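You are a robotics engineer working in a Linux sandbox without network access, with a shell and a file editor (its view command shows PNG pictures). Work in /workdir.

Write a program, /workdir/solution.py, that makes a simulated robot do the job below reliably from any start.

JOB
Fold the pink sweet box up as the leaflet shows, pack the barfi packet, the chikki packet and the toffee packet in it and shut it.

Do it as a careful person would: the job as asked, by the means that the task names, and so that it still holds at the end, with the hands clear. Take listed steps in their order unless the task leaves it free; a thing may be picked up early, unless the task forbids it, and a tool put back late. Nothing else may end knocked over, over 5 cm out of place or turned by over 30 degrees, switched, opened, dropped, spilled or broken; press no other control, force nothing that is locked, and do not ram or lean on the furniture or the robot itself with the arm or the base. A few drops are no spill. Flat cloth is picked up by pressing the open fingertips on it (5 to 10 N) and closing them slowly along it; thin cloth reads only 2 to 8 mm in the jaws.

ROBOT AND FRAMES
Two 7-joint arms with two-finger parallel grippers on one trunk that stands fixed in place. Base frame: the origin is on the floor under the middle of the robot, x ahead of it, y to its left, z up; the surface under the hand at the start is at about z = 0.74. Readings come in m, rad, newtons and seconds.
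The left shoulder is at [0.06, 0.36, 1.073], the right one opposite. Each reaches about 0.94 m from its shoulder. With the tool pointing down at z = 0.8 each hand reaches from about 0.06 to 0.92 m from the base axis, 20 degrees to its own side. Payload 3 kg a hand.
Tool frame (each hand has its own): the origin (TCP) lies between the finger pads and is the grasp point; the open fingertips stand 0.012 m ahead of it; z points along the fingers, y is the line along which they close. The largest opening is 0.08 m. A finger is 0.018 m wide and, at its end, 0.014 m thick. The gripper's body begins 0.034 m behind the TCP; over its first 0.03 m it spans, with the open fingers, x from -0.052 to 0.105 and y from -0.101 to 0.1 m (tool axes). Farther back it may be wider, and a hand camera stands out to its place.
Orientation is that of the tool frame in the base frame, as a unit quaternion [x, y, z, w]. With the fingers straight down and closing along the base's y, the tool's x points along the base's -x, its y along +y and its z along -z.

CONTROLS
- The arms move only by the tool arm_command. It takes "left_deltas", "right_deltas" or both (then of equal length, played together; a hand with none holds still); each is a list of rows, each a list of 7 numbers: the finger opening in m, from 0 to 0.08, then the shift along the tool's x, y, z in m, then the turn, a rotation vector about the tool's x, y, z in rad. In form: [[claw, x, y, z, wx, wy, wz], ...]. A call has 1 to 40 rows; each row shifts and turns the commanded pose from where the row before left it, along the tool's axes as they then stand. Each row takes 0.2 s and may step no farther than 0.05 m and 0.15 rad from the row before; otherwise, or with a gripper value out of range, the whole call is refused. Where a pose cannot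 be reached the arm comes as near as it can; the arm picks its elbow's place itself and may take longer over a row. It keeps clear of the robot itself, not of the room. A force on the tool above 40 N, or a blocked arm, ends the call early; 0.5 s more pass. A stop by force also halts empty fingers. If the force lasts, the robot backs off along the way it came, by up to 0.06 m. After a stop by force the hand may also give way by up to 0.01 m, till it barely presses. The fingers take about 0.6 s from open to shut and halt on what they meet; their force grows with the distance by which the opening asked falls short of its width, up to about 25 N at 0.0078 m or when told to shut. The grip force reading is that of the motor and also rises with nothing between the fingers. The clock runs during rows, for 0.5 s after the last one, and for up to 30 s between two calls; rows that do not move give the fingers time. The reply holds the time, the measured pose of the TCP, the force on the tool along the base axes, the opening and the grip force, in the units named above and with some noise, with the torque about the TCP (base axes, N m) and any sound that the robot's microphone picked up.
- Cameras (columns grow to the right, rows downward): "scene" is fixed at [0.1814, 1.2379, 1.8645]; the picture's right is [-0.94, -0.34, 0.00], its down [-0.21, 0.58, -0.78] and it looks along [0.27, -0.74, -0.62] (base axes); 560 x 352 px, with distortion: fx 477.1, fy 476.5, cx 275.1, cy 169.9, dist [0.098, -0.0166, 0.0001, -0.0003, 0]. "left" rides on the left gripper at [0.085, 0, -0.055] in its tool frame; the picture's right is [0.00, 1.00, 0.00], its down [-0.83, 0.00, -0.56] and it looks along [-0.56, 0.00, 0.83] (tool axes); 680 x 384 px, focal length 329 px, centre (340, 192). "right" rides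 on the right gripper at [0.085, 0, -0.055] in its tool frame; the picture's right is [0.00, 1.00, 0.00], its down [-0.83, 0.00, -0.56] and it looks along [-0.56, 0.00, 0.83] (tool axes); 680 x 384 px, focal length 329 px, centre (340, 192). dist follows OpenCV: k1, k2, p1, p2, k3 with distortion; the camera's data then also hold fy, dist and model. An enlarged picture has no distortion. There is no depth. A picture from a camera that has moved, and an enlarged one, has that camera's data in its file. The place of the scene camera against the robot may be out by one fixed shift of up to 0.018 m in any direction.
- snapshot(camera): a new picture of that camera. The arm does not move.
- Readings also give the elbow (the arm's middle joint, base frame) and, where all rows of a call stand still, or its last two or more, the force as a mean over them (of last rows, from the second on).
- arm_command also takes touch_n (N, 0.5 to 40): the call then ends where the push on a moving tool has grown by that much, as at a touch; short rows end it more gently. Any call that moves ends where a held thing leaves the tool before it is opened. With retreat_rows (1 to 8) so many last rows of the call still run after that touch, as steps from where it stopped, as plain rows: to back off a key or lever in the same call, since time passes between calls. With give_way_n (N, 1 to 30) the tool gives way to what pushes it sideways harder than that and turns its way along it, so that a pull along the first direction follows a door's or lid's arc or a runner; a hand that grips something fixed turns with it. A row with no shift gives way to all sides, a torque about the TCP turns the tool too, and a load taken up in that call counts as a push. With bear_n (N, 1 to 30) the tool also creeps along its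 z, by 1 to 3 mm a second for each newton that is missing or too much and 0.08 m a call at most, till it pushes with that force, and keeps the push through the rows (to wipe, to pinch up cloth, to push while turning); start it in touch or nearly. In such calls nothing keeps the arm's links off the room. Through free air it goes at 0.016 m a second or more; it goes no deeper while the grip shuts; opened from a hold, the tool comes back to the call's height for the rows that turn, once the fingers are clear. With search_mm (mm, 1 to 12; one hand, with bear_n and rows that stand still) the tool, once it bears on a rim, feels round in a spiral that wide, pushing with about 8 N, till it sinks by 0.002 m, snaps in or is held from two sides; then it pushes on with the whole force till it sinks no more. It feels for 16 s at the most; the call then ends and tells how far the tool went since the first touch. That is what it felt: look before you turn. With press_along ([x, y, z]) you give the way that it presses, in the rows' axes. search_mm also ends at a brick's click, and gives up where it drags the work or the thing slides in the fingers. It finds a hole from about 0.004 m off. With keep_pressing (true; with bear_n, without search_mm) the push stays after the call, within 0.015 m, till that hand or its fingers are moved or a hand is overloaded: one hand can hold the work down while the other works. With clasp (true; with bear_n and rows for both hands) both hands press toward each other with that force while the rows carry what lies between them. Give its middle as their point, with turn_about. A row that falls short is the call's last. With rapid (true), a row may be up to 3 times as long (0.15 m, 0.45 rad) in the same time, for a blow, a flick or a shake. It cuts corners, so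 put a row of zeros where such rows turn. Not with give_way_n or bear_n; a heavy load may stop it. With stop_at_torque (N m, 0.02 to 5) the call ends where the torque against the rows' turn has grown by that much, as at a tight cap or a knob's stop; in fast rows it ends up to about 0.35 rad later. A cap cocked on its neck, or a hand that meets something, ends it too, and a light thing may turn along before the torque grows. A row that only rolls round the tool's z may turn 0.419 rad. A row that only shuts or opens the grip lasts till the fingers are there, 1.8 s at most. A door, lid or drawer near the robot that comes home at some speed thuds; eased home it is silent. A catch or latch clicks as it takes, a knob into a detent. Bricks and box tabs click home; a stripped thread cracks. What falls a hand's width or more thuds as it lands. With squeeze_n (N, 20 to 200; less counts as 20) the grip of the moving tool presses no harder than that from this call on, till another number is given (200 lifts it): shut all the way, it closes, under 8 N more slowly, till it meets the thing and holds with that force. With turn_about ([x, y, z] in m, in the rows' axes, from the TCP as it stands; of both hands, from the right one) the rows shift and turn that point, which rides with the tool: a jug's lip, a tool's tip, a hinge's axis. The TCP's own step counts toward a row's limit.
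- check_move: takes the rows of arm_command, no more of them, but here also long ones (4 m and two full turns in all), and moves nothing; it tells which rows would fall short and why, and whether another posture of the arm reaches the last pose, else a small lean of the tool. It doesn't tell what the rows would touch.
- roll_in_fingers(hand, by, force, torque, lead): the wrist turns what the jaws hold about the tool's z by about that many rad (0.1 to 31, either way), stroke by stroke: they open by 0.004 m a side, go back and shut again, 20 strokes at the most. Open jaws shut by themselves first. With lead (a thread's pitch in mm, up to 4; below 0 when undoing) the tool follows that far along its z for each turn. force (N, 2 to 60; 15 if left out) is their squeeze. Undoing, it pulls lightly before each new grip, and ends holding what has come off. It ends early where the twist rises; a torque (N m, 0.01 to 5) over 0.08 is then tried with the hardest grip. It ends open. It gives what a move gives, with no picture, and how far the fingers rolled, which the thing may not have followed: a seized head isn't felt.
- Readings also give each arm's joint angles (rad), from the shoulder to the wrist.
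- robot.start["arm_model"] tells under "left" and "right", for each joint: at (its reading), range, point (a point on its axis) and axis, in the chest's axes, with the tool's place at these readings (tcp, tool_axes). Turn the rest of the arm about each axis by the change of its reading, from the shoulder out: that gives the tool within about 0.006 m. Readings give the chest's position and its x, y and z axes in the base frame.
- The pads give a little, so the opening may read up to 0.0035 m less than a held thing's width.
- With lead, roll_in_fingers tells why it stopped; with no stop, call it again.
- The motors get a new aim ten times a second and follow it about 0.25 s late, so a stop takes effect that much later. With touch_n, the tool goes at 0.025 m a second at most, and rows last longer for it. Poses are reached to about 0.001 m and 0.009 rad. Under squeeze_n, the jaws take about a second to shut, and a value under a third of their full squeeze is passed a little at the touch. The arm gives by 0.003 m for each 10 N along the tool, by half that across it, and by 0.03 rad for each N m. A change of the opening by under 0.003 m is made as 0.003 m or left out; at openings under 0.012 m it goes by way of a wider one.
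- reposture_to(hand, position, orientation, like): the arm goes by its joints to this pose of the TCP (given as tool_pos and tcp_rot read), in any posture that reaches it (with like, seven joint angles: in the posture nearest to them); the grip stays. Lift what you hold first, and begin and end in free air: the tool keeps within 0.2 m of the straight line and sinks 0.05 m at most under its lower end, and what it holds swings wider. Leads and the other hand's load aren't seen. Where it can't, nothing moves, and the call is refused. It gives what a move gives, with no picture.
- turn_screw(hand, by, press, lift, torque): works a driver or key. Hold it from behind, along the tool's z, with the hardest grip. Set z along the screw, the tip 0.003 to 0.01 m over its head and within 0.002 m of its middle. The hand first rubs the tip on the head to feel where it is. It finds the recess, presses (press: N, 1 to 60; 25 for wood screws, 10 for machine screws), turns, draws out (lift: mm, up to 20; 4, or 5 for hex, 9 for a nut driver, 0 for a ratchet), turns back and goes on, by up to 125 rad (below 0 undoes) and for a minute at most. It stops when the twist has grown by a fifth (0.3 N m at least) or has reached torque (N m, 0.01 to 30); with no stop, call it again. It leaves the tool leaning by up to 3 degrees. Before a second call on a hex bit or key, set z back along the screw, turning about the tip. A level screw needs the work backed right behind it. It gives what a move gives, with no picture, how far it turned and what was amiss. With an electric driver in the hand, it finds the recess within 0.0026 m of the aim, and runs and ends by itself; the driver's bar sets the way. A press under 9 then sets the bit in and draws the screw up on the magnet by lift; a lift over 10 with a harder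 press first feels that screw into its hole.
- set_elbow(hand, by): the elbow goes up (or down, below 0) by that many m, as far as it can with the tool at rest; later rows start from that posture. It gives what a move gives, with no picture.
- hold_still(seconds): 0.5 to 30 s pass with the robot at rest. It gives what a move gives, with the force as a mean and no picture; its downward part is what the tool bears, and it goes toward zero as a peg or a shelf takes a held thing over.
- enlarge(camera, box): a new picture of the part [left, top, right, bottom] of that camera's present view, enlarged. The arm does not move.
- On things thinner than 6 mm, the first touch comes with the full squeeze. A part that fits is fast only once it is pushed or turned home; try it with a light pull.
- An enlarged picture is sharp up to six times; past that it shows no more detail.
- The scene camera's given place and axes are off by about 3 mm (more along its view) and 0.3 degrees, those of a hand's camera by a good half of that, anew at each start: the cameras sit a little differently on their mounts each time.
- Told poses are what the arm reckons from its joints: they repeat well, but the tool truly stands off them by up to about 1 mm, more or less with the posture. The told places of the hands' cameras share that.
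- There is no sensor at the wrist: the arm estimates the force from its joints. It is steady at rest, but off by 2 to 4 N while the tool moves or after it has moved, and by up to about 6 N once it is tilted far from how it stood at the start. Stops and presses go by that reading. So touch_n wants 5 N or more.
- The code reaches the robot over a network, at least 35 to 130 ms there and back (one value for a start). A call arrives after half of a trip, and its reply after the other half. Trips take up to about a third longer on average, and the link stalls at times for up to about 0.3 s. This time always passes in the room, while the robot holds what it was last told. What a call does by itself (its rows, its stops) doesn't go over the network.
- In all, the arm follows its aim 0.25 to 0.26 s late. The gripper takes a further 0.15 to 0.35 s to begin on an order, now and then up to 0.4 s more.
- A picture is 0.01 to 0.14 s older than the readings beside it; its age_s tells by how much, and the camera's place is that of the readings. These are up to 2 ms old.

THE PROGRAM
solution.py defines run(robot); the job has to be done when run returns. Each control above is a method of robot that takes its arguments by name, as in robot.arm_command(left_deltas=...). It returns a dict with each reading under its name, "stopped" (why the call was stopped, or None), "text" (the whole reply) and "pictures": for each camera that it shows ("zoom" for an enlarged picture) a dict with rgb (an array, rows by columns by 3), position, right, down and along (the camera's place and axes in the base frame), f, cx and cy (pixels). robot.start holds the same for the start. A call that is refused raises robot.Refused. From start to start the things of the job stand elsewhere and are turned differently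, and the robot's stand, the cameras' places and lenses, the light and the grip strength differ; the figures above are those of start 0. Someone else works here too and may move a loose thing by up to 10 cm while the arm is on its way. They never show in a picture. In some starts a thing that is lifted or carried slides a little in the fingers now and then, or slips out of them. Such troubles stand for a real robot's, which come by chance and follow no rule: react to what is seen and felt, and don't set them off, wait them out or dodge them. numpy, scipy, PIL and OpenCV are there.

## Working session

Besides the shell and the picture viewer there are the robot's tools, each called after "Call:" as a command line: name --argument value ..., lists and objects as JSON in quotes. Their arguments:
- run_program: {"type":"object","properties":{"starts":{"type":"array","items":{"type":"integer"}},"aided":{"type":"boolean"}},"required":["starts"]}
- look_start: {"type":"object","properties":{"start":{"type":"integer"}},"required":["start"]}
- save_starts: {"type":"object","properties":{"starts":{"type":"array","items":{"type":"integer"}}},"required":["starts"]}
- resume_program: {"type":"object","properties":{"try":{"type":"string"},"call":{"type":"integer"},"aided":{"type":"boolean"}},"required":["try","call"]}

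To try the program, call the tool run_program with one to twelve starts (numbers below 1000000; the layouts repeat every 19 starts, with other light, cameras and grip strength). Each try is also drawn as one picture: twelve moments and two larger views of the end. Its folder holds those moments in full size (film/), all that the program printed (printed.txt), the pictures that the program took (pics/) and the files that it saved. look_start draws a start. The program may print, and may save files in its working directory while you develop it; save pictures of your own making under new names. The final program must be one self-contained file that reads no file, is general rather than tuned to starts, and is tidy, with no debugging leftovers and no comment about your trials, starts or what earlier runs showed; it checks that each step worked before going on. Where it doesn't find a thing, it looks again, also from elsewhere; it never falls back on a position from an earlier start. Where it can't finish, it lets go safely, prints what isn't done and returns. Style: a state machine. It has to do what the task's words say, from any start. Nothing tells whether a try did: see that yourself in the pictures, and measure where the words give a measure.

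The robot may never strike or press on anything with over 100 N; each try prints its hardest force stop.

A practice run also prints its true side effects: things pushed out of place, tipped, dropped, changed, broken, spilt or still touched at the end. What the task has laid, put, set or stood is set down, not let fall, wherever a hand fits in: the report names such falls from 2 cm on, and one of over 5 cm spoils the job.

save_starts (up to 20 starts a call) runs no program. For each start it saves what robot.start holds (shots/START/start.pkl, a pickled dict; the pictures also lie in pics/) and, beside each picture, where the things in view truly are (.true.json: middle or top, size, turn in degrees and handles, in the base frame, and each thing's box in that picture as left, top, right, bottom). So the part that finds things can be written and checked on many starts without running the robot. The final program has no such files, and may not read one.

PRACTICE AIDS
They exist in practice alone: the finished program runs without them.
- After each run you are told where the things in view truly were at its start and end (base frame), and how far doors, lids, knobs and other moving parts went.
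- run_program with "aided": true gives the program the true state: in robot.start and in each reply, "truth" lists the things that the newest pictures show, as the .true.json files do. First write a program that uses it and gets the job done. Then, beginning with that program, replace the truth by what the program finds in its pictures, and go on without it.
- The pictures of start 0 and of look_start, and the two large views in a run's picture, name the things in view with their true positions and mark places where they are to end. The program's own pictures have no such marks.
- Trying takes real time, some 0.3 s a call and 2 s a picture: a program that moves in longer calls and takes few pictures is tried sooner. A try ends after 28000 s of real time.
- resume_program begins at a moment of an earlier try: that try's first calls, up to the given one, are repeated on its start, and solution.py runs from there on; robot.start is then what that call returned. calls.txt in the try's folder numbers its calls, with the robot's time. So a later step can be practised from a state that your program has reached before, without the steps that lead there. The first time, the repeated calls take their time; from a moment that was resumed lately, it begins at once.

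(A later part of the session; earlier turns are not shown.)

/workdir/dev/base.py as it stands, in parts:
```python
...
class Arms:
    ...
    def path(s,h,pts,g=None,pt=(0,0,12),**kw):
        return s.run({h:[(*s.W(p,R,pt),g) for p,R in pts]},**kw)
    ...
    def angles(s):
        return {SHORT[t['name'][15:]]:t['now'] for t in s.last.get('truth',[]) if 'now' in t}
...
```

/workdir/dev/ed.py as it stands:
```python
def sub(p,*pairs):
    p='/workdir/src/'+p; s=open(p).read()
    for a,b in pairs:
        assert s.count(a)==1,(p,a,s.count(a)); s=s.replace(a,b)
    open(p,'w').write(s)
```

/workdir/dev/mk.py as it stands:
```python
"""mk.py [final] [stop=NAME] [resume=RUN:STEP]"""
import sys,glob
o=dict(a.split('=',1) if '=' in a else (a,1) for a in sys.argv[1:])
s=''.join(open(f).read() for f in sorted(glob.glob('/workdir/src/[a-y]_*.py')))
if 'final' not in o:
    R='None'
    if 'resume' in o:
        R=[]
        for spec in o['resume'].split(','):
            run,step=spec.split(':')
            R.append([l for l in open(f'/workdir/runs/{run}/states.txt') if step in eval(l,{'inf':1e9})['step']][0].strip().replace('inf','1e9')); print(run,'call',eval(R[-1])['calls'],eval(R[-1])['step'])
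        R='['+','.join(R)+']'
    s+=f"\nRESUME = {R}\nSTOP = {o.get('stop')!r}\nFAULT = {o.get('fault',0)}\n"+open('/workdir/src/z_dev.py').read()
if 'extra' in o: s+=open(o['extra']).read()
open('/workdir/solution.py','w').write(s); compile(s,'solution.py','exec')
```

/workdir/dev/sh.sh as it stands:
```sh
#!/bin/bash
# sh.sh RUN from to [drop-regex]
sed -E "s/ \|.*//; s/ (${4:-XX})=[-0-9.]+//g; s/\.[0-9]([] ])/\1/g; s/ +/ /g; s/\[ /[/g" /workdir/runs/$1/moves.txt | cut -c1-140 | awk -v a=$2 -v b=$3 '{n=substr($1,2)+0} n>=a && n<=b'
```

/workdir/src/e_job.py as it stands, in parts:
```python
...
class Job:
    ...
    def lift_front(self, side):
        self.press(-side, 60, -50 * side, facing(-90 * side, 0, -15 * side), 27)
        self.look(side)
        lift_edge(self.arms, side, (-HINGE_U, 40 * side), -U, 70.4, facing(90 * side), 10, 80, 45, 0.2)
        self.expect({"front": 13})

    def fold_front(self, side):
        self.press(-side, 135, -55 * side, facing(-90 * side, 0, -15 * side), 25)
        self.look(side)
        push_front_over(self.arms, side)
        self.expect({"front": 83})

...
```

Call:
run_program --starts '[113,3,8,14]' --aided true

```text
start 113: the program ran to its end; ended at 55 s after 37 calls; force stops 0; side effects: none; picture: runs/071_start113/film.png
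truly, at the start (base frame, m): pink sweet box middle [0.522, 0.078, 0.741], turned -109.0 degrees; barfi packet middle [0.475, -0.304, 0.758], turned -114.0 degrees; pink sweet box inside top [0.526, 0.076, 0.743], turned -109.0 degrees; chikki packet middle [0.553, -0.338, 0.758], turned -114.0 degrees; toffee packet middle [0.631, -0.372, 0.758], turned -114.0 degrees; pink sweet box left back ear middle [0.642, 0.157, 0.741], turned to 0.0 degrees (shut 90.0, open 0.0); pink sweet box back wall middle [0.607, 0.048, 0.741], turned to -0.0 degrees (shut 90.0, open 0.0); pink sweet box left outer wall middle [0.564, 0.2, 0.741], turned to -0.0 degrees (shut 90.0, open 0.0); pink sweet box left lid wing middle [0.724, 0.122, 0.741], turned to 0.0 degrees (shut 90.0, open 0.0); pink sweet box left wall top middle [0.577, 0.236, 0.741], turned to 0.0 degrees (shut 90.0, open 0.0); pink sweet box lid middle [0.689, 0.02, 0.741], turned to -0.0 degrees (shut 90.0, open 0.0); pink sweet box left inner wall middle [0.589, 0.272, 0.741], turned to 0.0 degrees (shut 90.0, open 0.0); pink sweet box left front ear middle [0.476, 0.214, 0.741], turned to -0.0 degrees (shut 90.0, open 0.0); pink sweet box front wall middle [0.437, 0.107, 0.741], turned to 0.0 degrees (shut 90.0, open 0.0); pink sweet box right back ear middle [0.568, -0.059, 0.741], turned to 0.0 degrees (shut 90.0, open 0.0); pink sweet box tuck flap middle [0.769, -0.008, 0.741], turned to -0.0 degrees (shut 90.0, open 0.0)
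truly, at the end (base frame, m): pink sweet box middle [0.521, 0.077, 0.742], turned -109.0 degrees; barfi packet middle [0.475, -0.304, 0.758], turned -114.0 degrees; pink sweet box inside top [0.525, 0.075, 0.743], turned -109.0 degrees; chikki packet middle [0.553, -0.338, 0.758], turned -114.0 degrees; toffee packet middle [0.631, -0.372, 0.758], turned -114.0 degrees; pink sweet box left inner wall middle [0.59, 0.271, 0.742], turned to 0.0 degrees (shut 90.0, open 0.0); pink sweet box left wall top middle [0.577, 0.235, 0.742], turned to 0.0 degrees (shut 90.0, open 0.0); pink sweet box right back ear middle [0.566, -0.06, 0.742], turned to 0.0 degrees (shut 90.0, open 0.0); pink sweet box left front ear middle [0.476, 0.213, 0.747], turned to -0.0 degrees (shut 90.0, open 0.0); pink sweet box right wall top middle [0.465, -0.082, 0.742], turned to 0.0 degrees (shut 90.0, open 0.0); pink sweet box right inner wall middle [0.452, -0.118, 0.742], turned to 0.0 degrees (shut 90.0, open 0.0); pink sweet box left outer wall middle [0.564, 0.198, 0.742], turned to 0.0 degrees (shut 90.0, open 0.0); pink sweet box right outer wall middle [0.478, -0.045, 0.742], turned to -0.0 degrees (shut 90.0, open 0.0); pink sweet box right lid wing middle [0.652, -0.085, 0.742], turned to 0.0 degrees (shut 90.0, open 0.0); pink sweet box left back ear middle [0.642, 0.155, 0.742], turned to 0.0 degrees (shut 90.0, open 0.0); pink sweet box right front ear middle [0.4, -0.002, 0.747], turned to 0.0 degrees (shut 90.0, open 0.0)
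truly, parts that move: pink sweet box left back ear turns from 90 (shut) to 0 (open) degrees: 0 at the start, 0 to 0 on the way, 0 at the end; pink sweet box back wall turns from 90 (shut) to 0 (open) degrees: -0 at the start, -0 to -0 on the way, -0 at the end; pink sweet box left outer wall turns from 90 (shut) to 0 (open) degrees: -0 at the start, -0 to -0 on the way, 0 at the end; pink sweet box left lid wing turns from 90 (shut) to 0 (open) degrees: 0 at the start, 0 to 0 on the way, 0 at the end; pink sweet box left wall top turns from 90 (shut) to 0 (open) degrees: 0 at the start, 0 to 0 on the way, 0 at the end; pink sweet box lid turns from 90 (shut) to 0 (open) degrees: -0 at the start, -0 to -0 on the way, 0 at the end; pink sweet box left inner wall turns from 90 (shut) to 0 (open) degrees: 0 at the start, 0 to 0 on the way, 0 at the end; pink sweet box left front ear turns from 90 (shut) to 0 (open) degrees: -0 at the start, -0 to -0 on the way, -0 at the end
The box is packed and shut.

start 3: the program ran to its end; ended at 56 s after 37 calls; force stops 0; side effects: none; picture: runs/071_start3/film.png
truly, at the start (base frame, m): pink sweet box middle [0.527, 0.127, 0.741], turned -86.0 degrees; barfi packet middle [0.584, -0.203, 0.758], turned -175.0 degrees; pink sweet box inside top [0.531, 0.127, 0.743], turned -86.0 degrees; chikki packet middle [0.592, -0.288, 0.758], turned -175.0 degrees; toffee packet middle [0.599, -0.372, 0.758], turned -175.0 degrees; pink sweet box back wall middle [0.617, 0.133, 0.741], turned to -0.0 degrees (shut 90.0, open 0.0); pink sweet box lid middle [0.704, 0.139, 0.741], turned to -0.0 degrees (shut 90.0, open 0.0); pink sweet box left back ear middle [0.608, 0.247, 0.741], turned to 0.0 degrees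 (shut 90.0, open 0.0); pink sweet box left lid wing middle [0.697, 0.247, 0.741], turned to 0.0 degrees (shut 90.0, open 0.0); sweets board middle [0.592, -0.288, 0.745], turned -175.0 degrees; pink sweet box tuck flap middle [0.788, 0.144, 0.741], turned to -0.0 degrees (shut 90.0, open 0.0); pink sweet box right lid wing middle [0.711, 0.031, 0.741], turned to 0.0 degrees (shut 90.0, open 0.0); pink sweet box right back ear middle [0.622, 0.019, 0.741], turned to 0.0 degrees (shut 90.0, open 0.0); pink sweet box left outer wall middle [0.519, 0.256, 0.741], turned to -0.0 degrees (shut 90.0, open 0.0); pink sweet box left wall top middle [0.516, 0.295, 0.741], turned to 0.0 degrees (shut 90.0, open 0.0); sweet box leaflet middle [0.941, 0.141, 0.873], turned -85.0 degrees
truly, at the end (base frame, m): pink sweet box middle [0.527, 0.127, 0.742], turned -86.0 degrees; barfi packet middle [0.584, -0.203, 0.758], turned -175.0 degrees; pink sweet box inside top [0.531, 0.127, 0.743], turned -86.0 degrees; chikki packet middle [0.592, -0.288, 0.758], turned -175.0 degrees; toffee packet middle [0.599, -0.372, 0.758], turned -175.0 degrees; pink sweet box right inner wall middle [0.543, -0.079, 0.742], turned to 0.0 degrees (shut 90.0, open 0.0); pink sweet box left inner wall middle [0.512, 0.332, 0.742], turned to -0.0 degrees (shut 90.0, open 0.0); pink sweet box right wall top middle [0.54, -0.041, 0.742], turned to 0.0 degrees (shut 90.0, open 0.0); pink sweet box left wall top middle [0.515, 0.294, 0.742], turned to -0.0 degrees (shut 90.0, open 0.0); pink sweet box right outer wall middle [0.537, -0.002, 0.742], turned to 0.0 degrees (shut 90.0, open 0.0); pink sweet box left outer wall middle [0.518, 0.255, 0.742], turned to -0.0 degrees (shut 90.0, open 0.0);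 pink sweet box right front ear middle [0.449, 0.007, 0.749], turned to -0.0 degrees (shut 90.0, open 0.0); pink sweet box left back ear middle [0.607, 0.247, 0.742], turned to 0.0 degrees (shut 90.0, open 0.0); pink sweet box right back ear middle [0.624, 0.02, 0.742], turned to 0.0 degrees (shut 90.0, open 0.0); pink sweet box left front ear middle [0.432, 0.234, 0.749], turned to -0.0 degrees (shut 90.0, open 0.0); pink sweet box left lid wing middle [0.696, 0.248, 0.742], turned to 0.0 degrees (shut 90.0, open 0.0)
truly, parts that move: pink sweet box back wall turns from 90 (shut) to 0 (open) degrees: -0 at the start, -0 to -0 on the way, -0 at the end; pink sweet box lid turns from 90 (shut) to 0 (open) degrees: -0 at the start, -0 to -0 on the way, 0 at the end; pink sweet box left back ear turns from 90 (shut) to 0 (open) degrees: 0 at the start, 0 to 0 on the way, 0 at the end; pink sweet box left lid wing turns from 90 (shut) to 0 (open) degrees: 0 at the start, 0 to 0 on the way, 0 at the end; pink sweet box tuck flap turns from 90 (shut) to 0 (open) degrees: -0 at the start, -0 to -0 on the way, -0 at the end; pink sweet box right lid wing turns from 90 (shut) to 0 (open) degrees: 0 at the start, 0 to 0 on the way, 0 at the end; pink sweet box right back ear turns from 90 (shut) to 0 (open) degrees: 0 at the start, 0 to 0 on the way, 0 at the end; pink sweet box left outer wall turns from 90 (shut) to 0 (open) degrees: -0 at the start, -0 to -0 on the way, -0 at the end
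The box is packed and shut.

start 8: the program ran to its end; ended at 55 s after 36 calls; force stops 0; side effects: none; picture: runs/071_start8/film.png
truly, at the start (base frame, m): pink sweet box middle [0.537, -0.013, 0.741], turned -97.0 degrees; barfi packet middle [0.653, -0.377, 0.758], turned -83.0 degrees; pink sweet box inside top [0.541, -0.014, 0.743], turned -97.0 degrees; chikki packet middle [0.738, -0.366, 0.758], turned -83.0 degrees; toffee packet middle [0.822, -0.355, 0.758], turned -83.0 degrees; pink sweet box left back ear middle [0.638, 0.09, 0.741], turned to 0.0 degrees (shut 90.0, open 0.0); pink sweet box left outer wall middle [0.552, 0.115, 0.741], turned to -0.0 degrees (shut 90.0, open 0.0); pink sweet box left wall top middle [0.556, 0.154, 0.741], turned to 0.0 degrees (shut 90.0, open 0.0); pink sweet box left inner wall middle [0.561, 0.191, 0.741], turned to 0.0 degrees (shut 90.0, open 0.0); pink sweet box left lid wing middle [0.725, 0.074, 0.741], turned to 0.0 degrees (shut 90.0, open 0.0); pink sweet box back wall middle [0.626, -0.024, 0.741], turned to -0.0 degrees (shut 90.0, open 0.0); pink sweet box left front ear middle [0.463, 0.11, 0.741], turned to -0.0 degrees (shut 90.0, open 0.0); pink sweet box lid middle [0.713, -0.034, 0.741], turned to -0.0 degrees (shut 90.0, open 0.0); pink sweet box front wall middle [0.448, -0.003, 0.741], turned to -0.0 degrees (shut 90.0, open 0.0); pink sweet box tuck flap middle [0.797, -0.044, 0.741], turned to -0.0 degrees (shut 90.0, open 0.0); pink sweet box right back ear middle [0.611, -0.137, 0.741], turned to 0.0 degrees (shut 90.0, open 0.0)
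truly, at the end (base frame, m): pink sweet box middle [0.538, -0.013, 0.742], turned -97.0 degrees; barfi packet middle [0.653, -0.377, 0.758], turned -83.0 degrees; pink sweet box inside top [0.542, -0.014, 0.743], turned -97.0 degrees; chikki packet middle [0.738, -0.366, 0.758], turned -83.0 degrees; toffee packet middle [0.822, -0.355, 0.758], turned -83.0 degrees; pink sweet box left inner wall middle [0.564, 0.191, 0.742], turned to 0.0 degrees (shut 90.0, open 0.0); pink sweet box left wall top middle [0.559, 0.153, 0.741], turned to 0.0 degrees (shut 90.0, open 0.0); pink sweet box right inner wall middle [0.511, -0.217, 0.742], turned to -0.0 degrees (shut 90.0, open 0.0); pink sweet box right wall top middle [0.516, -0.18, 0.742], turned to -0.0 degrees (shut 90.0, open 0.0); pink sweet box left outer wall middle [0.554, 0.115, 0.742], turned to -0.0 degrees (shut 90.0, open 0.0); pink sweet box right outer wall middle [0.521, -0.141, 0.742], turned to 0.0 degrees (shut 90.0, open 0.0); pink sweet box left front ear middle [0.467, 0.111, 0.751], turned to 0.0 degrees (shut 90.0, open 0.0); pink sweet box right back ear middle [0.61, -0.137, 0.742], turned to 0.0 degrees (shut 90.0, open 0.0); pink sweet box right front ear middle [0.437, -0.115, 0.751], turned to 0.0 degrees (shut 90.0, open 0.0); pink sweet box left back ear middle [0.64, 0.089, 0.742], turned to 0.0 degrees (shut 90.0, open 0.0); pink sweet box right lid wing middle [0.699, -0.143, 0.742], turned to 0.0 degrees (shut 90.0, open 0.0)
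truly, parts that move: pink sweet box left back ear turns from 90 (shut) to 0 (open) degrees: 0 at the start, 0 to 0 on the way, 0 at the end; pink sweet box left outer wall turns from 90 (shut) to 0 (open) degrees: -0 at the start, -0 to -0 on the way, -0 at the end; pink sweet box left wall top turns from 90 (shut) to 0 (open) degrees: 0 at the start, 0 to 0 on the way, 0 at the end; pink sweet box left inner wall turns from 90 (shut) to 0 (open) degrees: 0 at the start, 0 to 0 on the way, 0 at the end; pink sweet box left lid wing turns from 90 (shut) to 0 (open) degrees: 0 at the start, 0 to 0 on the way, 0 at the end; pink sweet box back wall turns from 90 (shut) to 0 (open) degrees: -0 at the start, -0 to -0 on the way, -0 at the end; pink sweet box left front ear turns from 90 (shut) to 0 (open) degrees: -0 at the start, -0 to -0 on the way, 0 at the end; pink sweet box lid turns from 90 (shut) to 0 (open) degrees: -0 at the start, -0 to -0 on the way, 0 at the end
The box is packed and shut.

start 14: the program ran to its end; ended at 53 s after 37 calls; force stops 0; side effects: none; picture: runs/071_start14/film.png
truly, at the start (base frame, m): pink sweet box middle [0.603, 0.183, 0.741], turned -89.0 degrees; barfi packet middle [0.72, -0.184, 0.758], turned 156.0 degrees; pink sweet box inside top [0.607, 0.183, 0.743], turned -89.0 degrees; chikki packet middle [0.685, -0.261, 0.758], turned 156.0 degrees; toffee packet middle [0.65, -0.339, 0.758], turned 156.0 degrees; sweets board middle [0.685, -0.261, 0.745], turned 156.0 degrees; pink sweet box front wall middle [0.514, 0.181, 0.741], turned to 0.0 degrees (shut 90.0, open 0.0); pink sweet box back wall middle [0.693, 0.185, 0.741], turned to -0.0 degrees (shut 90.0, open 0.0); pink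 sweet box right inner wall middle [0.608, -0.023, 0.741], turned to 0.0 degrees (shut 90.0, open 0.0); pink sweet box right outer wall middle [0.606, 0.054, 0.741], turned to -0.0 degrees (shut 90.0, open 0.0); pink sweet box left outer wall middle [0.6, 0.312, 0.741], turned to -0.0 degrees (shut 90.0, open 0.0); pink sweet box right front ear middle [0.518, 0.067, 0.741], turned to -0.0 degrees (shut 90.0, open 0.0); pink sweet box left front ear middle [0.512, 0.295, 0.741], turned to -0.0 degrees (shut 90.0, open 0.0); pink sweet box right back ear middle [0.694, 0.071, 0.741], turned to 0.0 degrees (shut 90.0, open 0.0); pink sweet box left back ear middle [0.688, 0.299, 0.741], turned to 0.0 degrees (shut 90.0, open 0.0); pink sweet box right wall top middle [0.607, 0.015, 0.741], turned to 0.0 degrees (shut 90.0, open 0.0)
truly, at the end (base frame, m): pink sweet box middle [0.603, 0.183, 0.742], turned -88.0 degrees; barfi packet middle [0.72, -0.184, 0.758], turned 156.0 degrees; pink sweet box inside top [0.607, 0.183, 0.743], turned -88.0 degrees; chikki packet middle [0.685, -0.261, 0.758], turned 156.0 degrees; toffee packet middle [0.65, -0.339, 0.758], turned 156.0 degrees; pink sweet box right inner wall middle [0.61, -0.023, 0.742], turned to 0.0 degrees (shut 90.0, open 0.0); pink sweet box left inner wall middle [0.596, 0.389, 0.742], turned to -0.0 degrees (shut 90.0, open 0.0); pink sweet box right wall top middle [0.609, 0.015, 0.742], turned to 0.0 degrees (shut 90.0, open 0.0); pink sweet box left wall top middle [0.598, 0.35, 0.742], turned to -0.0 degrees (shut 90.0, open 0.0); pink sweet box left outer wall middle [0.599, 0.312, 0.742], turned to 0.0 degrees (shut 90.0, open 0.0); pink sweet box right outer wall middle [0.607, 0.054, 0.742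], turned to 0.0 degrees (shut 90.0, open 0.0); pink sweet box left back ear middle [0.687, 0.299, 0.742], turned to 0.0 degrees (shut 90.0, open 0.0); pink sweet box right front ear middle [0.519, 0.066, 0.747], turned to 0.0 degrees (shut 90.0, open 0.0); pink sweet box right back ear middle [0.695, 0.072, 0.742], turned to 0.0 degrees (shut 90.0, open 0.0); pink sweet box left front ear middle [0.512, 0.294, 0.747], turned to 0.0 degrees (shut 90.0, open 0.0); pink sweet box left lid wing middle [0.776, 0.297, 0.742], turned to 0.0 degrees (shut 90.0, open 0.0)
truly, parts that move: pink sweet box front wall turns from 90 (shut) to 0 (open) degrees: 0 at the start, 0 to 29.7 on the way, 8.9 at the end; pink sweet box back wall turns from 90 (shut) to 0 (open) degrees: -0 at the start, -0 to -0 on the way, -0 at the end; pink sweet box right inner wall turns from 90 (shut) to 0 (open) degrees: 0 at the start, 0 to 0 on the way, 0 at the end; pink sweet box right outer wall turns from 90 (shut) to 0 (open) degrees: -0 at the start, -0 to -0 on the way, 0 at the end; pink sweet box left outer wall turns from 90 (shut) to 0 (open) degrees: -0 at the start, -0 to -0 on the way, 0 at the end; pink sweet box right front ear turns from 90 (shut) to 0 (open) degrees: -0 at the start, -0 to -0 on the way, 0 at the end; pink sweet box left front ear turns from 90 (shut) to 0 (open) degrees: -0 at the start, -0 to -0 on the way, 0 at the end; pink sweet box right back ear turns from 90 (shut) to 0 (open) degrees: 0 at the start, 0 to 0 on the way, 0 at the end
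The box is packed and shut.
```

```bash
cd /workdir && for s in 14 113 3 8; do dev/sh.sh 071_start$s 23 31; grep "F=" runs/071_start$s/log.txt | tail -1; echo; done; grep -h -B1 "== fold the front wall" runs/0[4-6]*/log.txt | grep look | sed -E 's/.* (F=[0-9/]+).*/\1/' | sort | uniq -c
```

```text
#24 35 r[-187 -38 13] F[-0 0 -1] g80 true[0 1] -0.1
#25 36 r[-187 -39 7] F[-2 -4 9] g79 true[0 1] -0.1
#26 37 r[-187 -39 7] F[-0 -1 4] g80 true[0 1] -0.1
#27 38 r[-182 -39. 7] F[-4 -1 5] g79 true[0 1] -0.1
#28 40 r[-177 -38 7] F[-9 -0 6] g78 true[0 1] -0.1
#29 43 r[-165 -40 49] F[-7 -1 -1] g79 F=29 true[1 0] 0.6
#30 44 r[-193 -40 42] F[0 0 -0] g80 F=8 true[1 0] 0.6
#31 46 r[5 -200 229] F[-1 0 -0] g80 F=8 true[1 0] 0.6
  look#32r 0.98 at [604.2 180.7] 2.1 true[-0.1  1.8] -0.1 F=9 

#24 34 l[-190 39 15] F[1. -0 2] g80 true[-0 -2] 0.1
#25 36 l[-190 39 7] F[-2 1. 7] g79 true[-0 -2] 0.1
#26 36 l[-190 39 7] F[-1 0 4] g80 true[-0 -2] 0.1
#27 38 l[-183 39 7] F[-3 1. 4] g79 true[-0 -2] 0.1
#28 40 l[-177 39 7] F[-9 -0 6] g77 true[-0 -2] 0.1
#29 42 l[-157 39 64] F[-0 -0. -0] g80 F=10 true[0 -2] -0.2
#30 44 l[-189 39 54] F[-1 -0 1] g80 F=10 true[0 -2] -0.2
#31 46 l[-55 192 229] F[-1 -1 1. ] g80 F=10 true[0 -2] -0.2
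  look#32l 0.94 at [523.5  79.6] -19.4 true[-0.7 -2. ] 0.0 F=10 

#24 35 r[-189 -39 15] F[0 -0 1] g80 true[0 -0] -0.1
#25 36 r[-189 -39 7] F[-0 -1 7] g79 true[0 -0] -0.1
#26 37 r[-190 -39 7] F[0 0 2] g80 true[0 -0] -0.1
#27 38 r[-182 -39 7] F[-1 -0 4] g79 true[0 -0] -0.1
#28 40 r[-176 -39 7] F[-10 -0 6] g78 true[0 -0] -0.1
#29 43 r[-160 -40 57] F[-7 -0 1] g79 F=36 true[2. -1.] 0.5
#30 45 r[-188 -40 48] F[1 1 1] g80 F=12 true[2. -1.] 0.5
#31 48 r[-3 -198 230. ] F[1 -0 0] g80 F=12 true[2. -1.] 0.5
  look#32r 0.98 at [527. 127.] 4.4 true[ 1.  -0.2] -0.1 F=14 

#23 35 l[-189 40 15] F[1 2 -0] g79 true[-0 -1] 0.1
#24 36 l[-190 39 5] F[2 3. 0] g79 true[-0 -1] 0.1
#25 37 l[-190 40 6] F[2 1 1] g79 true[-0 -1] 0.1
#26 38 l[-183 40. 7. ] F[1 2 0] g79 true[-0 -1] 0.1
#27 41 l[-175 41 6] F[-8 2. 3. ] g78 true[0. -1] -0.2
#28 43 l[-155 42 63] F[-4 4 0] g79 F=42 true[2. -1] -0.6
#29 45 l[-185 40 53] F[1 1. 0] g79 F=16 true[1 -1] -0.7
#30 47 l[-12 199 230] F[1 0 -0] g79 F=16 true[1 -1] -0.6
  look#31l 0.97 at [539.4 -11.4] -7.4 true[-0.1 -1.8] 0.0 F=16 

      4 F=10
      1 F=11
      8 F=12
     11 F=13
     14 F=14
     12 F=15
     10 F=16
      1 F=8
      1 F=9
```

```bash
cd /workdir && python3 - <<'E'
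import sys; sys.path.insert(0,'dev')
from ed import sub
sub('e_job.py',
("""    def fold_front(self, side):
""","""    def fold_front(self, side):
        if self.arms.box.angles["front"] < 5:
            self.lift_front(side)
"""))
E
python3 dev/mk.py final && cp solution.py dev/final_072.py && rm -rf dev/src_072 && cp -r src dev/src_072 && python3 -m pyflakes solution.py; wc -l solution.py
```

```text
1558 solution.py
python3.13: No module named pyflakes
```

Call:
run_program --starts '[200,201,202,203,204,205,206,207,208,209]'

```text
start 200: the program ran to its end; ended at 1008 s after 578 calls; force stops 0; side effects: none; picture: runs/072_start200/film.png
truly, at the start (base frame, m): pink sweet box middle [0.525, 0.171, 0.741], turned -88.0 degrees; barfi packet middle [0.546, -0.349, 0.758], turned -38.0 degrees; pink sweet box inside top [0.529, 0.172, 0.743], turned -88.0 degrees; chikki packet middle [0.598, -0.281, 0.758], turned -38.0 degrees; toffee packet middle [0.65, -0.214, 0.758], turned -38.0 degrees; pink sweet box back wall middle [0.614, 0.175, 0.741], turned to -0.0 degrees (shut 90.0, open 0.0); pink sweet box lid middle [0.702, 0.178, 0.741], turned to -0.0 degrees (shut 90.0, open 0.0); pink sweet box right lid wing middle [0.705, 0.069, 0.741], turned to 0.0 degrees (shut 90.0, open 0.0); pink sweet box right back ear middle [0.617, 0.061, 0.741], turned to 0.0 degrees (shut 90.0, open 0.0); pink sweet box tuck flap middle [0.786, 0.18, 0.741], turned to -0.0 degrees (shut 90.0, open 0.0); pink sweet box left lid wing middle [0.698, 0.286, 0.741], turned to 0.0 degrees (shut 90.0, open 0.0); pink sweet box left back ear middle [0.609, 0.288, 0.741], turned to 0.0 degrees (shut 90.0, open 0.0); pink sweet box right outer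 wall middle [0.529, 0.042, 0.741], turned to -0.0 degrees (shut 90.0, open 0.0); pink sweet box right wall top middle [0.53, 0.004, 0.741], turned to 0.0 degrees (shut 90.0, open 0.0); sweets board middle [0.598, -0.281, 0.745], turned -38.0 degrees; pink sweet box left outer wall middle [0.52, 0.3, 0.741], turned to -0.0 degrees (shut 90.0, open 0.0)
truly, at the end (base frame, m): pink sweet box right wall top middle [0.554, 0.075, 0.813], turned to 89.6 degrees (shut 90.0, open 0.0); pink sweet box left wall top middle [0.537, 0.255, 0.813], turned to 89.8 degrees (shut 90.0, open 0.0); pink sweet box right lid wing middle [0.554, 0.084, 0.786], turned to 89.9 degrees (shut 90.0, open 0.0); pink sweet box left lid wing middle [0.539, 0.247, 0.786], turned to 90.3 degrees (shut 90.0, open 0.0); pink sweet box right outer wall middle [0.555, 0.072, 0.777], turned to 89.6 degrees (shut 90.0, open 0.0); pink sweet box left outer wall middle [0.537, 0.258, 0.777], turned to 89.6 degrees (shut 90.0, open 0.0); pink sweet box right inner wall middle [0.554, 0.079, 0.778], turned to 89.8 degrees (shut 90.0, open 0.0); pink sweet box left inner wall middle [0.537, 0.251, 0.778], turned to 89.6 degrees (shut 90.0, open 0.0); pink sweet box lid middle [0.546, 0.165, 0.812], turned to 89.4 degrees (shut 90.0, open 0.0); pink sweet box back wall middle [0.599, 0.17, 0.777], turned to 91.0 degrees (shut 90.0, open 0.0); pink sweet box tuck flap middle [0.494, 0.16, 0.78], turned to 90.3 degrees (shut 90.0, open 0.0); pink sweet box front wall middle [0.491, 0.16, 0.777], turned to 89.3 degrees (shut 90.0, open 0.0); sweets board middle [0.598, -0.281, 0.745], turned -38.0 degrees; sweet box leaflet middle [0.945, 0.022, 0.873], turned -90.0 degrees
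truly, parts that move: pink sweet box back wall turns from 90 (shut) to 0 (open) degrees: -0 at the start, -0 to 148.8 on the way, 91 at the end; pink sweet box lid turns from 90 (shut) to 0 (open) degrees: -0 at the start, -107.5 to 89.4 on the way, 89.4 at the end; pink sweet box right lid wing turns from 90 (shut) to 0 (open) degrees: 0 at the start, -1.5 to 154.3 on the way, 89.9 at the end; pink sweet box right back ear turns from 90 (shut) to 0 (open) degrees: 0 at the start, -29.6 to 144.9 on the way, 89.5 at the end; pink sweet box tuck flap turns from 90 (shut) to 0 (open) degrees: -0 at the start, -2.3 to 130 on the way, 90.3 at the end; pink sweet box left lid wing turns from 90 (shut) to 0 (open) degrees: 0 at the start, -1.2 to 153.6 on the way, 90.3 at the end; pink sweet box left back ear turns from 90 (shut) to 0 (open) degrees: 0 at the start, -29.6 to 148.6 on the way, 89.5 at the end; pink sweet box right outer wall turns from 90 (shut) to 0 (open) degrees: -0 at the start, -0.2 to 90.4 on the way, 89.6 at the end
pack the chikki packet: a move was stopped: stopped in row 4 (right hand): the held thing left the tool; the commanded pose is now the measured one
The box is packed and shut.

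start 201: the program ran to its end; ended at 948 s after 558 calls; force stops 0; side effects: none; picture: runs/072_start201/film.png
truly, at the start (base frame, m): pink sweet box middle [0.427, 0.113, 0.741], turned -72.0 degrees; barfi packet middle [0.688, -0.272, 0.758], turned 96.0 degrees; pink sweet box inside top [0.431, 0.114, 0.743], turned -72.0 degrees; chikki packet middle [0.603, -0.281, 0.758], turned 96.0 degrees; toffee packet middle [0.519, -0.29, 0.758], turned 96.0 degrees; sweets board middle [0.603, -0.281, 0.745], turned 96.0 degrees; pink sweet box lid middle [0.595, 0.169, 0.741], turned to -0.0 degrees (shut 90.0, open 0.0); pink sweet box back wall middle [0.512, 0.141, 0.741], turned to -0.0 degrees (shut 90.0, open 0.0); pink sweet box right lid wing middle [0.629, 0.066, 0.741], turned to 0.0 degrees (shut 90.0, open 0.0); pink sweet box left lid wing middle [0.56, 0.272, 0.741], turned to 0.0 degrees (shut 90.0, open 0.0); pink sweet box tuck flap middle [0.675, 0.196, 0.741], turned to -0.0 degrees (shut 90.0, open 0.0); pink sweet box right back ear middle [0.547, 0.033, 0.741], turned to 0.0 degrees (shut 90.0, open 0.0); pink sweet box left back ear middle [0.474, 0.249, 0.741], turned to 0.0 degrees (shut 90.0, open 0.0); pink sweet box right outer wall middle [0.468, -0.01, 0.741], turned to -0.0 degrees (shut 90.0, open 0.0); pink sweet box left outer wall middle [0.386, 0.235, 0.741], turned to -0.0 degrees (shut 90.0, open 0.0); sweet box leaflet middle [0.844, 0.064, 0.873], turned -105.0 degrees
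truly, at the end (base frame, m): pink sweet box right wall top middle [0.542, 0.072, 0.813], turned to 89.7 degrees (shut 90.0, open 0.0); pink sweet box left wall top middle [0.525, 0.252, 0.813], turned to 90.3 degrees (shut 90.0, open 0.0); pink sweet box right lid wing middle [0.543, 0.08, 0.784], turned to 89.7 degrees (shut 90.0, open 0.0); pink sweet box right outer wall middle [0.542, 0.069, 0.777], turned to 89.6 degrees (shut 90.0, open 0.0); pink sweet box left lid wing middle [0.528, 0.243, 0.784], turned to 90.9 degrees (shut 90.0, open 0.0); pink sweet box left outer wall middle [0.524, 0.255, 0.777], turned to 89.6 degrees (shut 90.0, open 0.0); pink sweet box right inner wall middle [0.542, 0.076, 0.778], turned to 89.7 degrees (shut 90.0, open 0.0); pink sweet box left inner wall middle [0.525, 0.248, 0.778], turned to 89.1 degrees (shut 90.0, open 0.0); pink sweet box lid middle [0.534, 0.162, 0.81], turned to 91.5 degrees (shut 90.0, open 0.0); pink sweet box back wall middle [0.587, 0.167, 0.777], turned to 91.0 degrees (shut 90.0, open 0.0); pink sweet box front wall middle [0.479, 0.157, 0.777], turned to 89.3 degrees (shut 90.0, open 0.0); pink sweet box tuck flap middle [0.482, 0.157, 0.776], turned to 88.2 degrees (shut 90.0, open 0.0); sweets board middle [0.603, -0.281, 0.745], turned 96.0 degrees; sweet box leaflet middle [0.844, 0.064, 0.873], turned -105.0 degrees
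truly, parts that move: pink sweet box lid turns from 90 (shut) to 0 (open) degrees: -0 at the start, -106.8 to 91.5 on the way, 91.5 at the end; pink sweet box back wall turns from 90 (shut) to 0 (open) degrees: -0 at the start, -0 to 148.4 on the way, 91 at the end; pink sweet box right lid wing turns from 90 (shut) to 0 (open) degrees: 0 at the start, -1.6 to 154.4 on the way, 89.7 at the end; pink sweet box left lid wing turns from 90 (shut) to 0 (open) degrees: 0 at the start, -1.3 to 154.4 on the way, 90.9 at the end; pink sweet box tuck flap turns from 90 (shut) to 0 (open) degrees: -0 at the start, -1.5 to 129.5 on the way, 88.2 at the end; pink sweet box right back ear turns from 90 (shut) to 0 (open) degrees: 0 at the start, -28.1 to 147.5 on the way, 89.5 at the end; pink sweet box left back ear turns from 90 (shut) to 0 (open) degrees: 0 at the start, -28.1 to 148.5 on the way, 89.5 at the end; pink sweet box right outer wall turns from 90 (shut) to 0 (open) degrees: -0 at the start, -0 to 90.4 on the way, 89.6 at the end
pack the barfi packet: a move was stopped: stopped in row 4 (right hand): the held thing left the tool; the commanded pose is now the measured one
The box is packed and shut.

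start 202: the program ran to its end; ended at 892 s after 534 calls; force stops 0; side effects: none; picture: runs/072_start202/film.png
truly, at the start (base frame, m): pink sweet box middle [0.421, 0.148, 0.741], turned -83.0 degrees; barfi packet middle [0.682, -0.28, 0.758], turned 98.0 degrees; pink sweet box inside top [0.425, 0.148, 0.743], turned -83.0 degrees; chikki packet middle [0.598, -0.291, 0.758], turned 98.0 degrees; toffee packet middle [0.513, -0.302, 0.758], turned 98.0 degrees; pink sweet box back wall middle [0.51, 0.159, 0.741], turned to -0.0 degrees (shut 90.0, open 0.0); pink sweet box lid middle [0.597, 0.17, 0.741], turned to -0.0 degrees (shut 90.0, open 0.0); pink sweet box right back ear middle [0.523, 0.046, 0.741], turned to 0.0 degrees (shut 90.0, open 0.0); pink sweet box right lid wing middle [0.61, 0.063, 0.741], turned to 0.0 degrees (shut 90.0, open 0.0); pink sweet box left lid wing middle [0.583, 0.277, 0.741], turned to 0.0 degrees (shut 90.0, open 0.0); pink sweet box tuck flap middle [0.681, 0.181, 0.741], turned to -0.0 degrees (shut 90.0, open 0.0); pink sweet box left back ear middle [0.494, 0.272, 0.741], turned to 0.0 degrees (shut 90.0, open 0.0); pink sweet box right outer wall middle [0.437, 0.02, 0.741], turned to -0.0 degrees (shut 90.0, open 0.0); pink sweet box left outer wall middle [0.405, 0.276, 0.741], turned to -0.0 degrees (shut 90.0, open 0.0); pink sweet box right wall top middle [0.442, -0.019, 0.741], turned to 0.0 degrees (shut 90.0, open 0.0); pink sweet box front wall middle [0.332, 0.137, 0.741], turned to -0.0 degrees (shut 90.0, open 0.0)
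truly, at the end (base frame, m): pink sweet box right wall top middle [0.554, 0.075, 0.813], turned to 89.5 degrees (shut 90.0, open 0.0); pink sweet box left wall top middle [0.543, 0.255, 0.813], turned to 90.3 degrees (shut 90.0, open 0.0); pink sweet box right lid wing middle [0.555, 0.083, 0.785], turned to 89.9 degrees (shut 90.0, open 0.0); pink sweet box right outer wall middle [0.554, 0.071, 0.777], turned to 89.6 degrees (shut 90.0, open 0.0); pink sweet box left lid wing middle [0.545, 0.246, 0.785], turned to 91.8 degrees (shut 90.0, open 0.0); pink sweet box left outer wall middle [0.543, 0.258, 0.777], turned to 89.6 degrees (shut 90.0, open 0.0); pink sweet box right inner wall middle [0.554, 0.078, 0.778], turned to 89.9 degrees (shut 90.0, open 0.0); pink sweet box left inner wall middle [0.543, 0.251, 0.778], turned to 89.1 degrees (shut 90.0, open 0.0); pink sweet box lid middle [0.549, 0.165, 0.811], turned to 90.1 degrees (shut 90.0, open 0.0); pink sweet box back wall middle [0.602, 0.168, 0.777], turned to 91.0 degrees (shut 90.0, open 0.0); pink sweet box tuck flap middle [0.497, 0.161, 0.778], turned to 89.6 degrees (shut 90.0, open 0.0); pink sweet box front wall middle [0.494, 0.161, 0.777], turned to 89.3 degrees (shut 90.0, open 0.0); sweets board middle [0.598, -0.291, 0.745], turned 98.0 degrees; sweet box leaflet middle [0.894, 0.102, 0.873], turned -93.0 degrees
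truly, parts that move: pink sweet box back wall turns from 90 (shut) to 0 (open) degrees: -0 at the start, -0 to 148.4 on the way, 91 at the end; pink sweet box lid turns from 90 (shut) to 0 (open) degrees: -0 at the start, -106.9 to 90.1 on the way, 90.1 at the end; pink sweet box right back ear turns from 90 (shut) to 0 (open) degrees: 0 at the start, -28.2 to 148.2 on the way, 89.5 at the end; pink sweet box right lid wing turns from 90 (shut) to 0 (open) degrees: 0 at the start, -1.6 to 153.1 on the way, 89.9 at the end; pink sweet box left lid wing turns from 90 (shut) to 0 (open) degrees: 0 at the start, -1.2 to 157.1 on the way, 91.8 at the end; pink sweet box tuck flap turns from 90 (shut) to 0 (open) degrees: -0 at the start, -1.4 to 129.5 on the way, 89.6 at the end; pink sweet box left back ear turns from 90 (shut) to 0 (open) degrees: 0 at the start, -28.2 to 148.9 on the way, 89.5 at the end; pink sweet box right outer wall turns from 90 (shut) to 0 (open) degrees: -0 at the start, -0 to 90.4 on the way, 89.6 at the end
The box is packed and shut.

start 203: the program ran to its end; ended at 987 s after 589 calls; force stops 1, the hardest at 40 N; side effects: none; picture: runs/072_start203/film.png
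truly, at the start (base frame, m): pink sweet box middle [0.431, 0.059, 0.741], turned -72.0 degrees; barfi packet middle [0.515, -0.452, 0.758], turned -55.0 degrees; pink sweet box inside top [0.435, 0.06, 0.743], turned -72.0 degrees; chikki packet middle [0.585, -0.404, 0.758], turned -55.0 degrees; toffee packet middle [0.655, -0.355, 0.758], turned -55.0 degrees; pink sweet box back wall middle [0.516, 0.087, 0.741], turned to -0.0 degrees (shut 90.0, open 0.0); sweets board middle [0.585, -0.404, 0.745], turned -55.0 degrees; pink sweet box right back ear middle [0.551, -0.022, 0.741], turned to 0.0 degrees (shut 90.0, open 0.0); pink sweet box right outer wall middle [0.472, -0.064, 0.741], turned to -0.0 degrees (shut 90.0, open 0.0); pink sweet box front wall middle [0.346, 0.031, 0.741], turned to 0.0 degrees (shut 90.0, open 0.0); pink sweet box lid middle [0.6, 0.114, 0.741], turned to -0.0 degrees (shut 90.0, open 0.0); pink sweet box right wall top middle [0.484, -0.101, 0.741], turned to 0.0 degrees (shut 90.0, open 0.0); pink sweet box right lid wing middle [0.633, 0.011, 0.741], turned to 0.0 degrees (shut 90.0, open 0.0); pink sweet box left back ear middle [0.479, 0.195, 0.741], turned to 0.0 degrees (shut 90.0, open 0.0); pink sweet box left outer wall middle [0.391, 0.181, 0.741], turned to -0.0 degrees (shut 90.0, open 0.0); pink sweet box right inner wall middle [0.496, -0.137, 0.741], turned to 0.0 degrees (shut 90.0, open 0.0)
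truly, at the end (base frame, m): pink sweet box right wall top middle [0.532, 0.068, 0.813], turned to 88.6 degrees (shut 90.0, open 0.0); pink sweet box left wall top middle [0.52, 0.248, 0.813], turned to 90.0 degrees (shut 90.0, open 0.0); pink sweet box right lid wing middle [0.533, 0.076, 0.786], turned to 90.0 degrees (shut 90.0, open 0.0); pink sweet box left lid wing middle [0.522, 0.239, 0.786], turned to 91.0 degrees (shut 90.0, open 0.0); pink sweet box right outer wall middle [0.533, 0.065, 0.777], turned to 89.6 degrees (shut 90.0, open 0.0); pink sweet box left outer wall middle [0.52, 0.251, 0.777], turned to 89.6 degrees (shut 90.0, open 0.0); pink sweet box right inner wall middle [0.532, 0.072, 0.778], turned to 90.8 degrees (shut 90.0, open 0.0); pink sweet box left inner wall middle [0.52, 0.244, 0.778], turned to 89.5 degrees (shut 90.0, open 0.0); pink sweet box lid middle [0.526, 0.158, 0.812], turned to 89.5 degrees (shut 90.0, open 0.0); pink sweet box back wall middle [0.579, 0.162, 0.777], turned to 91.0 degrees (shut 90.0, open 0.0); pink sweet box tuck flap middle [0.475, 0.154, 0.78], turned to 90.2 degrees (shut 90.0, open 0.0); pink sweet box front wall middle [0.472, 0.154, 0.777], turned to 89.3 degrees (shut 90.0, open 0.0); sweet box leaflet middle [0.842, -0.02, 0.873], turned -90.0 degrees; sweets board middle [0.585, -0.404, 0.745], turned -55.0 degrees
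truly, parts that move: pink sweet box back wall turns from 90 (shut) to 0 (open) degrees: -0 at the start, -0 to 148.4 on the way, 91 at the end; pink sweet box right back ear turns from 90 (shut) to 0 (open) degrees: 0 at the start, -28 to 146 on the way, 89.5 at the end; pink sweet box right outer wall turns from 90 (shut) to 0 (open) degrees: -0 at the start, -0.2 to 90.4 on the way, 89.6 at the end; pink sweet box front wall turns from 90 (shut) to 0 (open) degrees: 0 at the start, 0 to 141.9 on the way, 89.3 at the end; pink sweet box lid turns from 90 (shut) to 0 (open) degrees: -0 at the start, -106 to 89.5 on the way, 89.5 at the end; pink sweet box right wall top turns from 90 (shut) to 0 (open) degrees: 0 at the start, -0.3 to 99.3 on the way, 88.6 at the end; pink sweet box right lid wing turns from 90 (shut) to 0 (open) degrees: 0 at the start, -1.5 to 153 on the way, 90 at the end; pink sweet box left back ear turns from 90 (shut) to 0 (open) degrees: 0 at the start, -28 to 145.9 on the way, 89.5 at the end
lift the front wall: a move was stopped: stopped in row 7 (left hand): the force on the tool passed its limit at 40 N (the readings are from after the stop); the commanded pose is now the measured one
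The box is packed and shut.

start 204: the program ran to its end; ended at 922 s after 534 calls; force stops 0; side effects: none; picture: runs/072_start204/film.png
truly, at the start (base frame, m): pink sweet box middle [0.603, 0.183, 0.741], turned -89.0 degrees; barfi packet middle [0.72, -0.184, 0.758], turned 156.0 degrees; pink sweet box inside top [0.607, 0.183, 0.743], turned -89.0 degrees; chikki packet middle [0.685, -0.261, 0.758], turned 156.0 degrees; toffee packet middle [0.65, -0.338, 0.758], turned 156.0 degrees; sweets board middle [0.685, -0.261, 0.745], turned 156.0 degrees; pink sweet box right inner wall middle [0.608, -0.023, 0.741], turned to 0.0 degrees (shut 90.0, open 0.0); pink sweet box left outer wall middle [0.6, 0.312, 0.741], turned to -0.0 degrees (shut 90.0, open 0.0); pink sweet box left back ear middle [0.688, 0.299, 0.741], turned to 0.0 degrees (shut 90.0, open 0.0); pink sweet box left wall top middle [0.599, 0.351, 0.741], turned to 0.0 degrees (shut 90.0, open 0.0); pink sweet box left inner wall middle [0.598, 0.389, 0.741], turned to 0.0 degrees (shut 90.0, open 0.0); pink sweet box left front ear middle [0.512, 0.295, 0.741], turned to -0.0 degrees (shut 90.0, open 0.0); pink sweet box back wall middle [0.692, 0.185, 0.741], turned to -0.0 degrees (shut 90.0, open 0.0); pink sweet box right wall top middle [0.607, 0.015, 0.741], turned to 0.0 degrees (shut 90.0, open 0.0); pink sweet box front wall middle [0.514, 0.181, 0.741], turned to 0.0 degrees (shut 90.0, open 0.0); pink sweet box left lid wing middle [0.777, 0.296, 0.741], turned to 0.0 degrees (shut 90.0, open 0.0)
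truly, at the end (base frame, m): pink sweet box middle [0.542, 0.164, 0.741], turned -84.0 degrees; pink sweet box right wall top middle [0.552, 0.074, 0.813], turned to 89.8 degrees (shut 90.0, open 0.0); pink sweet box left wall top middle [0.532, 0.254, 0.813], turned to 90.1 degrees (shut 90.0, open 0.0); pink sweet box right lid wing middle [0.552, 0.083, 0.785], turned to 91.0 degrees (shut 90.0, open 0.0); pink sweet box right outer wall middle [0.553, 0.071, 0.777], turned to 89.6 degrees (shut 90.0, open 0.0); pink sweet box left lid wing middle [0.534, 0.246, 0.785], turned to 89.1 degrees (shut 90.0, open 0.0); pink sweet box left outer wall middle [0.532, 0.257, 0.777], turned to 89.6 degrees (shut 90.0, open 0.0); pink sweet box right inner wall middle [0.552, 0.078, 0.778], turned to 89.7 degrees (shut 90.0, open 0.0); pink sweet box left inner wall middle [0.533, 0.25, 0.778], turned to 89.4 degrees (shut 90.0, open 0.0); pink sweet box lid middle [0.543, 0.164, 0.812], turned to 89.8 degrees (shut 90.0, open 0.0); pink sweet box tuck flap middle [0.491, 0.158, 0.779], turned to 89.9 degrees (shut 90.0, open 0.0); pink sweet box back wall middle [0.595, 0.17, 0.777], turned to 91.0 degrees (shut 90.0, open 0.0); pink sweet box front wall middle [0.488, 0.158, 0.777], turned to 89.3 degrees (shut 90.0, open 0.0); sweets board middle [0.685, -0.261, 0.745], turned 156.0 degrees; sweet box leaflet middle [0.974, 0.008, 0.873], turned -100.0 degrees
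truly, parts that move: pink sweet box right inner wall turns from 90 (shut) to 0 (open) degrees: 0 at the start, -0.1 to 99.4 on the way, 89.7 at the end; pink sweet box left outer wall turns from 90 (shut) to 0 (open) degrees: -0 at the start, -0 to 90.4 on the way, 89.6 at the end; pink sweet box left back ear turns from 90 (shut) to 0 (open) degrees: 0 at the start, -27.8 to 147 on the way, 89.5 at the end; pink sweet box left wall top turns from 90 (shut) to 0 (open) degrees: 0 at the start, 0 to 99.2 on the way, 90.1 at the end; pink sweet box left inner wall turns from 90 (shut) to 0 (open) degrees: 0 at the start, 0 to 103.6 on the way, 89.4 at the end; pink sweet box left front ear turns from 90 (shut) to 0 (open) degrees: -0 at the start, -7.7 to 147.5 on the way, 89.5 at the end; pink sweet box back wall turns from 90 (shut) to 0 (open) degrees: -0 at the start, -0 to 148.3 on the way, 91 at the end; pink sweet box right wall top turns from 90 (shut) to 0 (open) degrees: 0 at the start, -0.3 to 99.3 on the way, 89.8 at the end
The box is packed and shut.

start 205: the program ran to its end; ended at 909 s after 556 calls; force stops 0; side effects: none; picture: runs/072_start205/film.png
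truly, at the start (base frame, m): pink sweet box middle [0.467, 0.102, 0.741], turned -76.0 degrees; barfi packet middle [0.707, -0.167, 0.758], turned 177.0 degrees; pink sweet box inside top [0.471, 0.103, 0.743], turned -76.0 degrees; chikki packet middle [0.702, -0.252, 0.758], turned 177.0 degrees; toffee packet middle [0.698, -0.337, 0.758], turned 177.0 degrees; pink sweet box left back ear middle [0.525, 0.234, 0.741], turned to 0.0 degrees (shut 90.0, open 0.0); pink sweet box left lid wing middle [0.613, 0.25, 0.741], turned to 0.0 degrees (shut 90.0, open 0.0); pink sweet box back wall middle [0.554, 0.124, 0.741], turned to -0.0 degrees (shut 90.0, open 0.0); pink sweet box lid middle [0.639, 0.145, 0.741], turned to -0.0 degrees (shut 90.0, open 0.0); pink sweet box left outer wall middle [0.436, 0.227, 0.741], turned to -0.0 degrees (shut 90.0, open 0.0); pink sweet box right inner wall middle [0.517, -0.098, 0.741], turned to 0.0 degrees (shut 90.0, open 0.0); pink sweet box left wall top middle [0.426, 0.265, 0.741], turned to 0.0 degrees (shut 90.0, open 0.0); pink sweet box tuck flap middle [0.721, 0.165, 0.741], turned to -0.0 degrees (shut 90.0, open 0.0); pink sweet box left inner wall middle [0.417, 0.302, 0.741], turned to 0.0 degrees (shut 90.0, open 0.0); pink sweet box right wall top middle [0.508, -0.061, 0.741], turned to 0.0 degrees (shut 90.0, open 0.0); pink sweet box right lid wing middle [0.665, 0.04, 0.741], turned to 0.0 degrees (shut 90.0, open 0.0)
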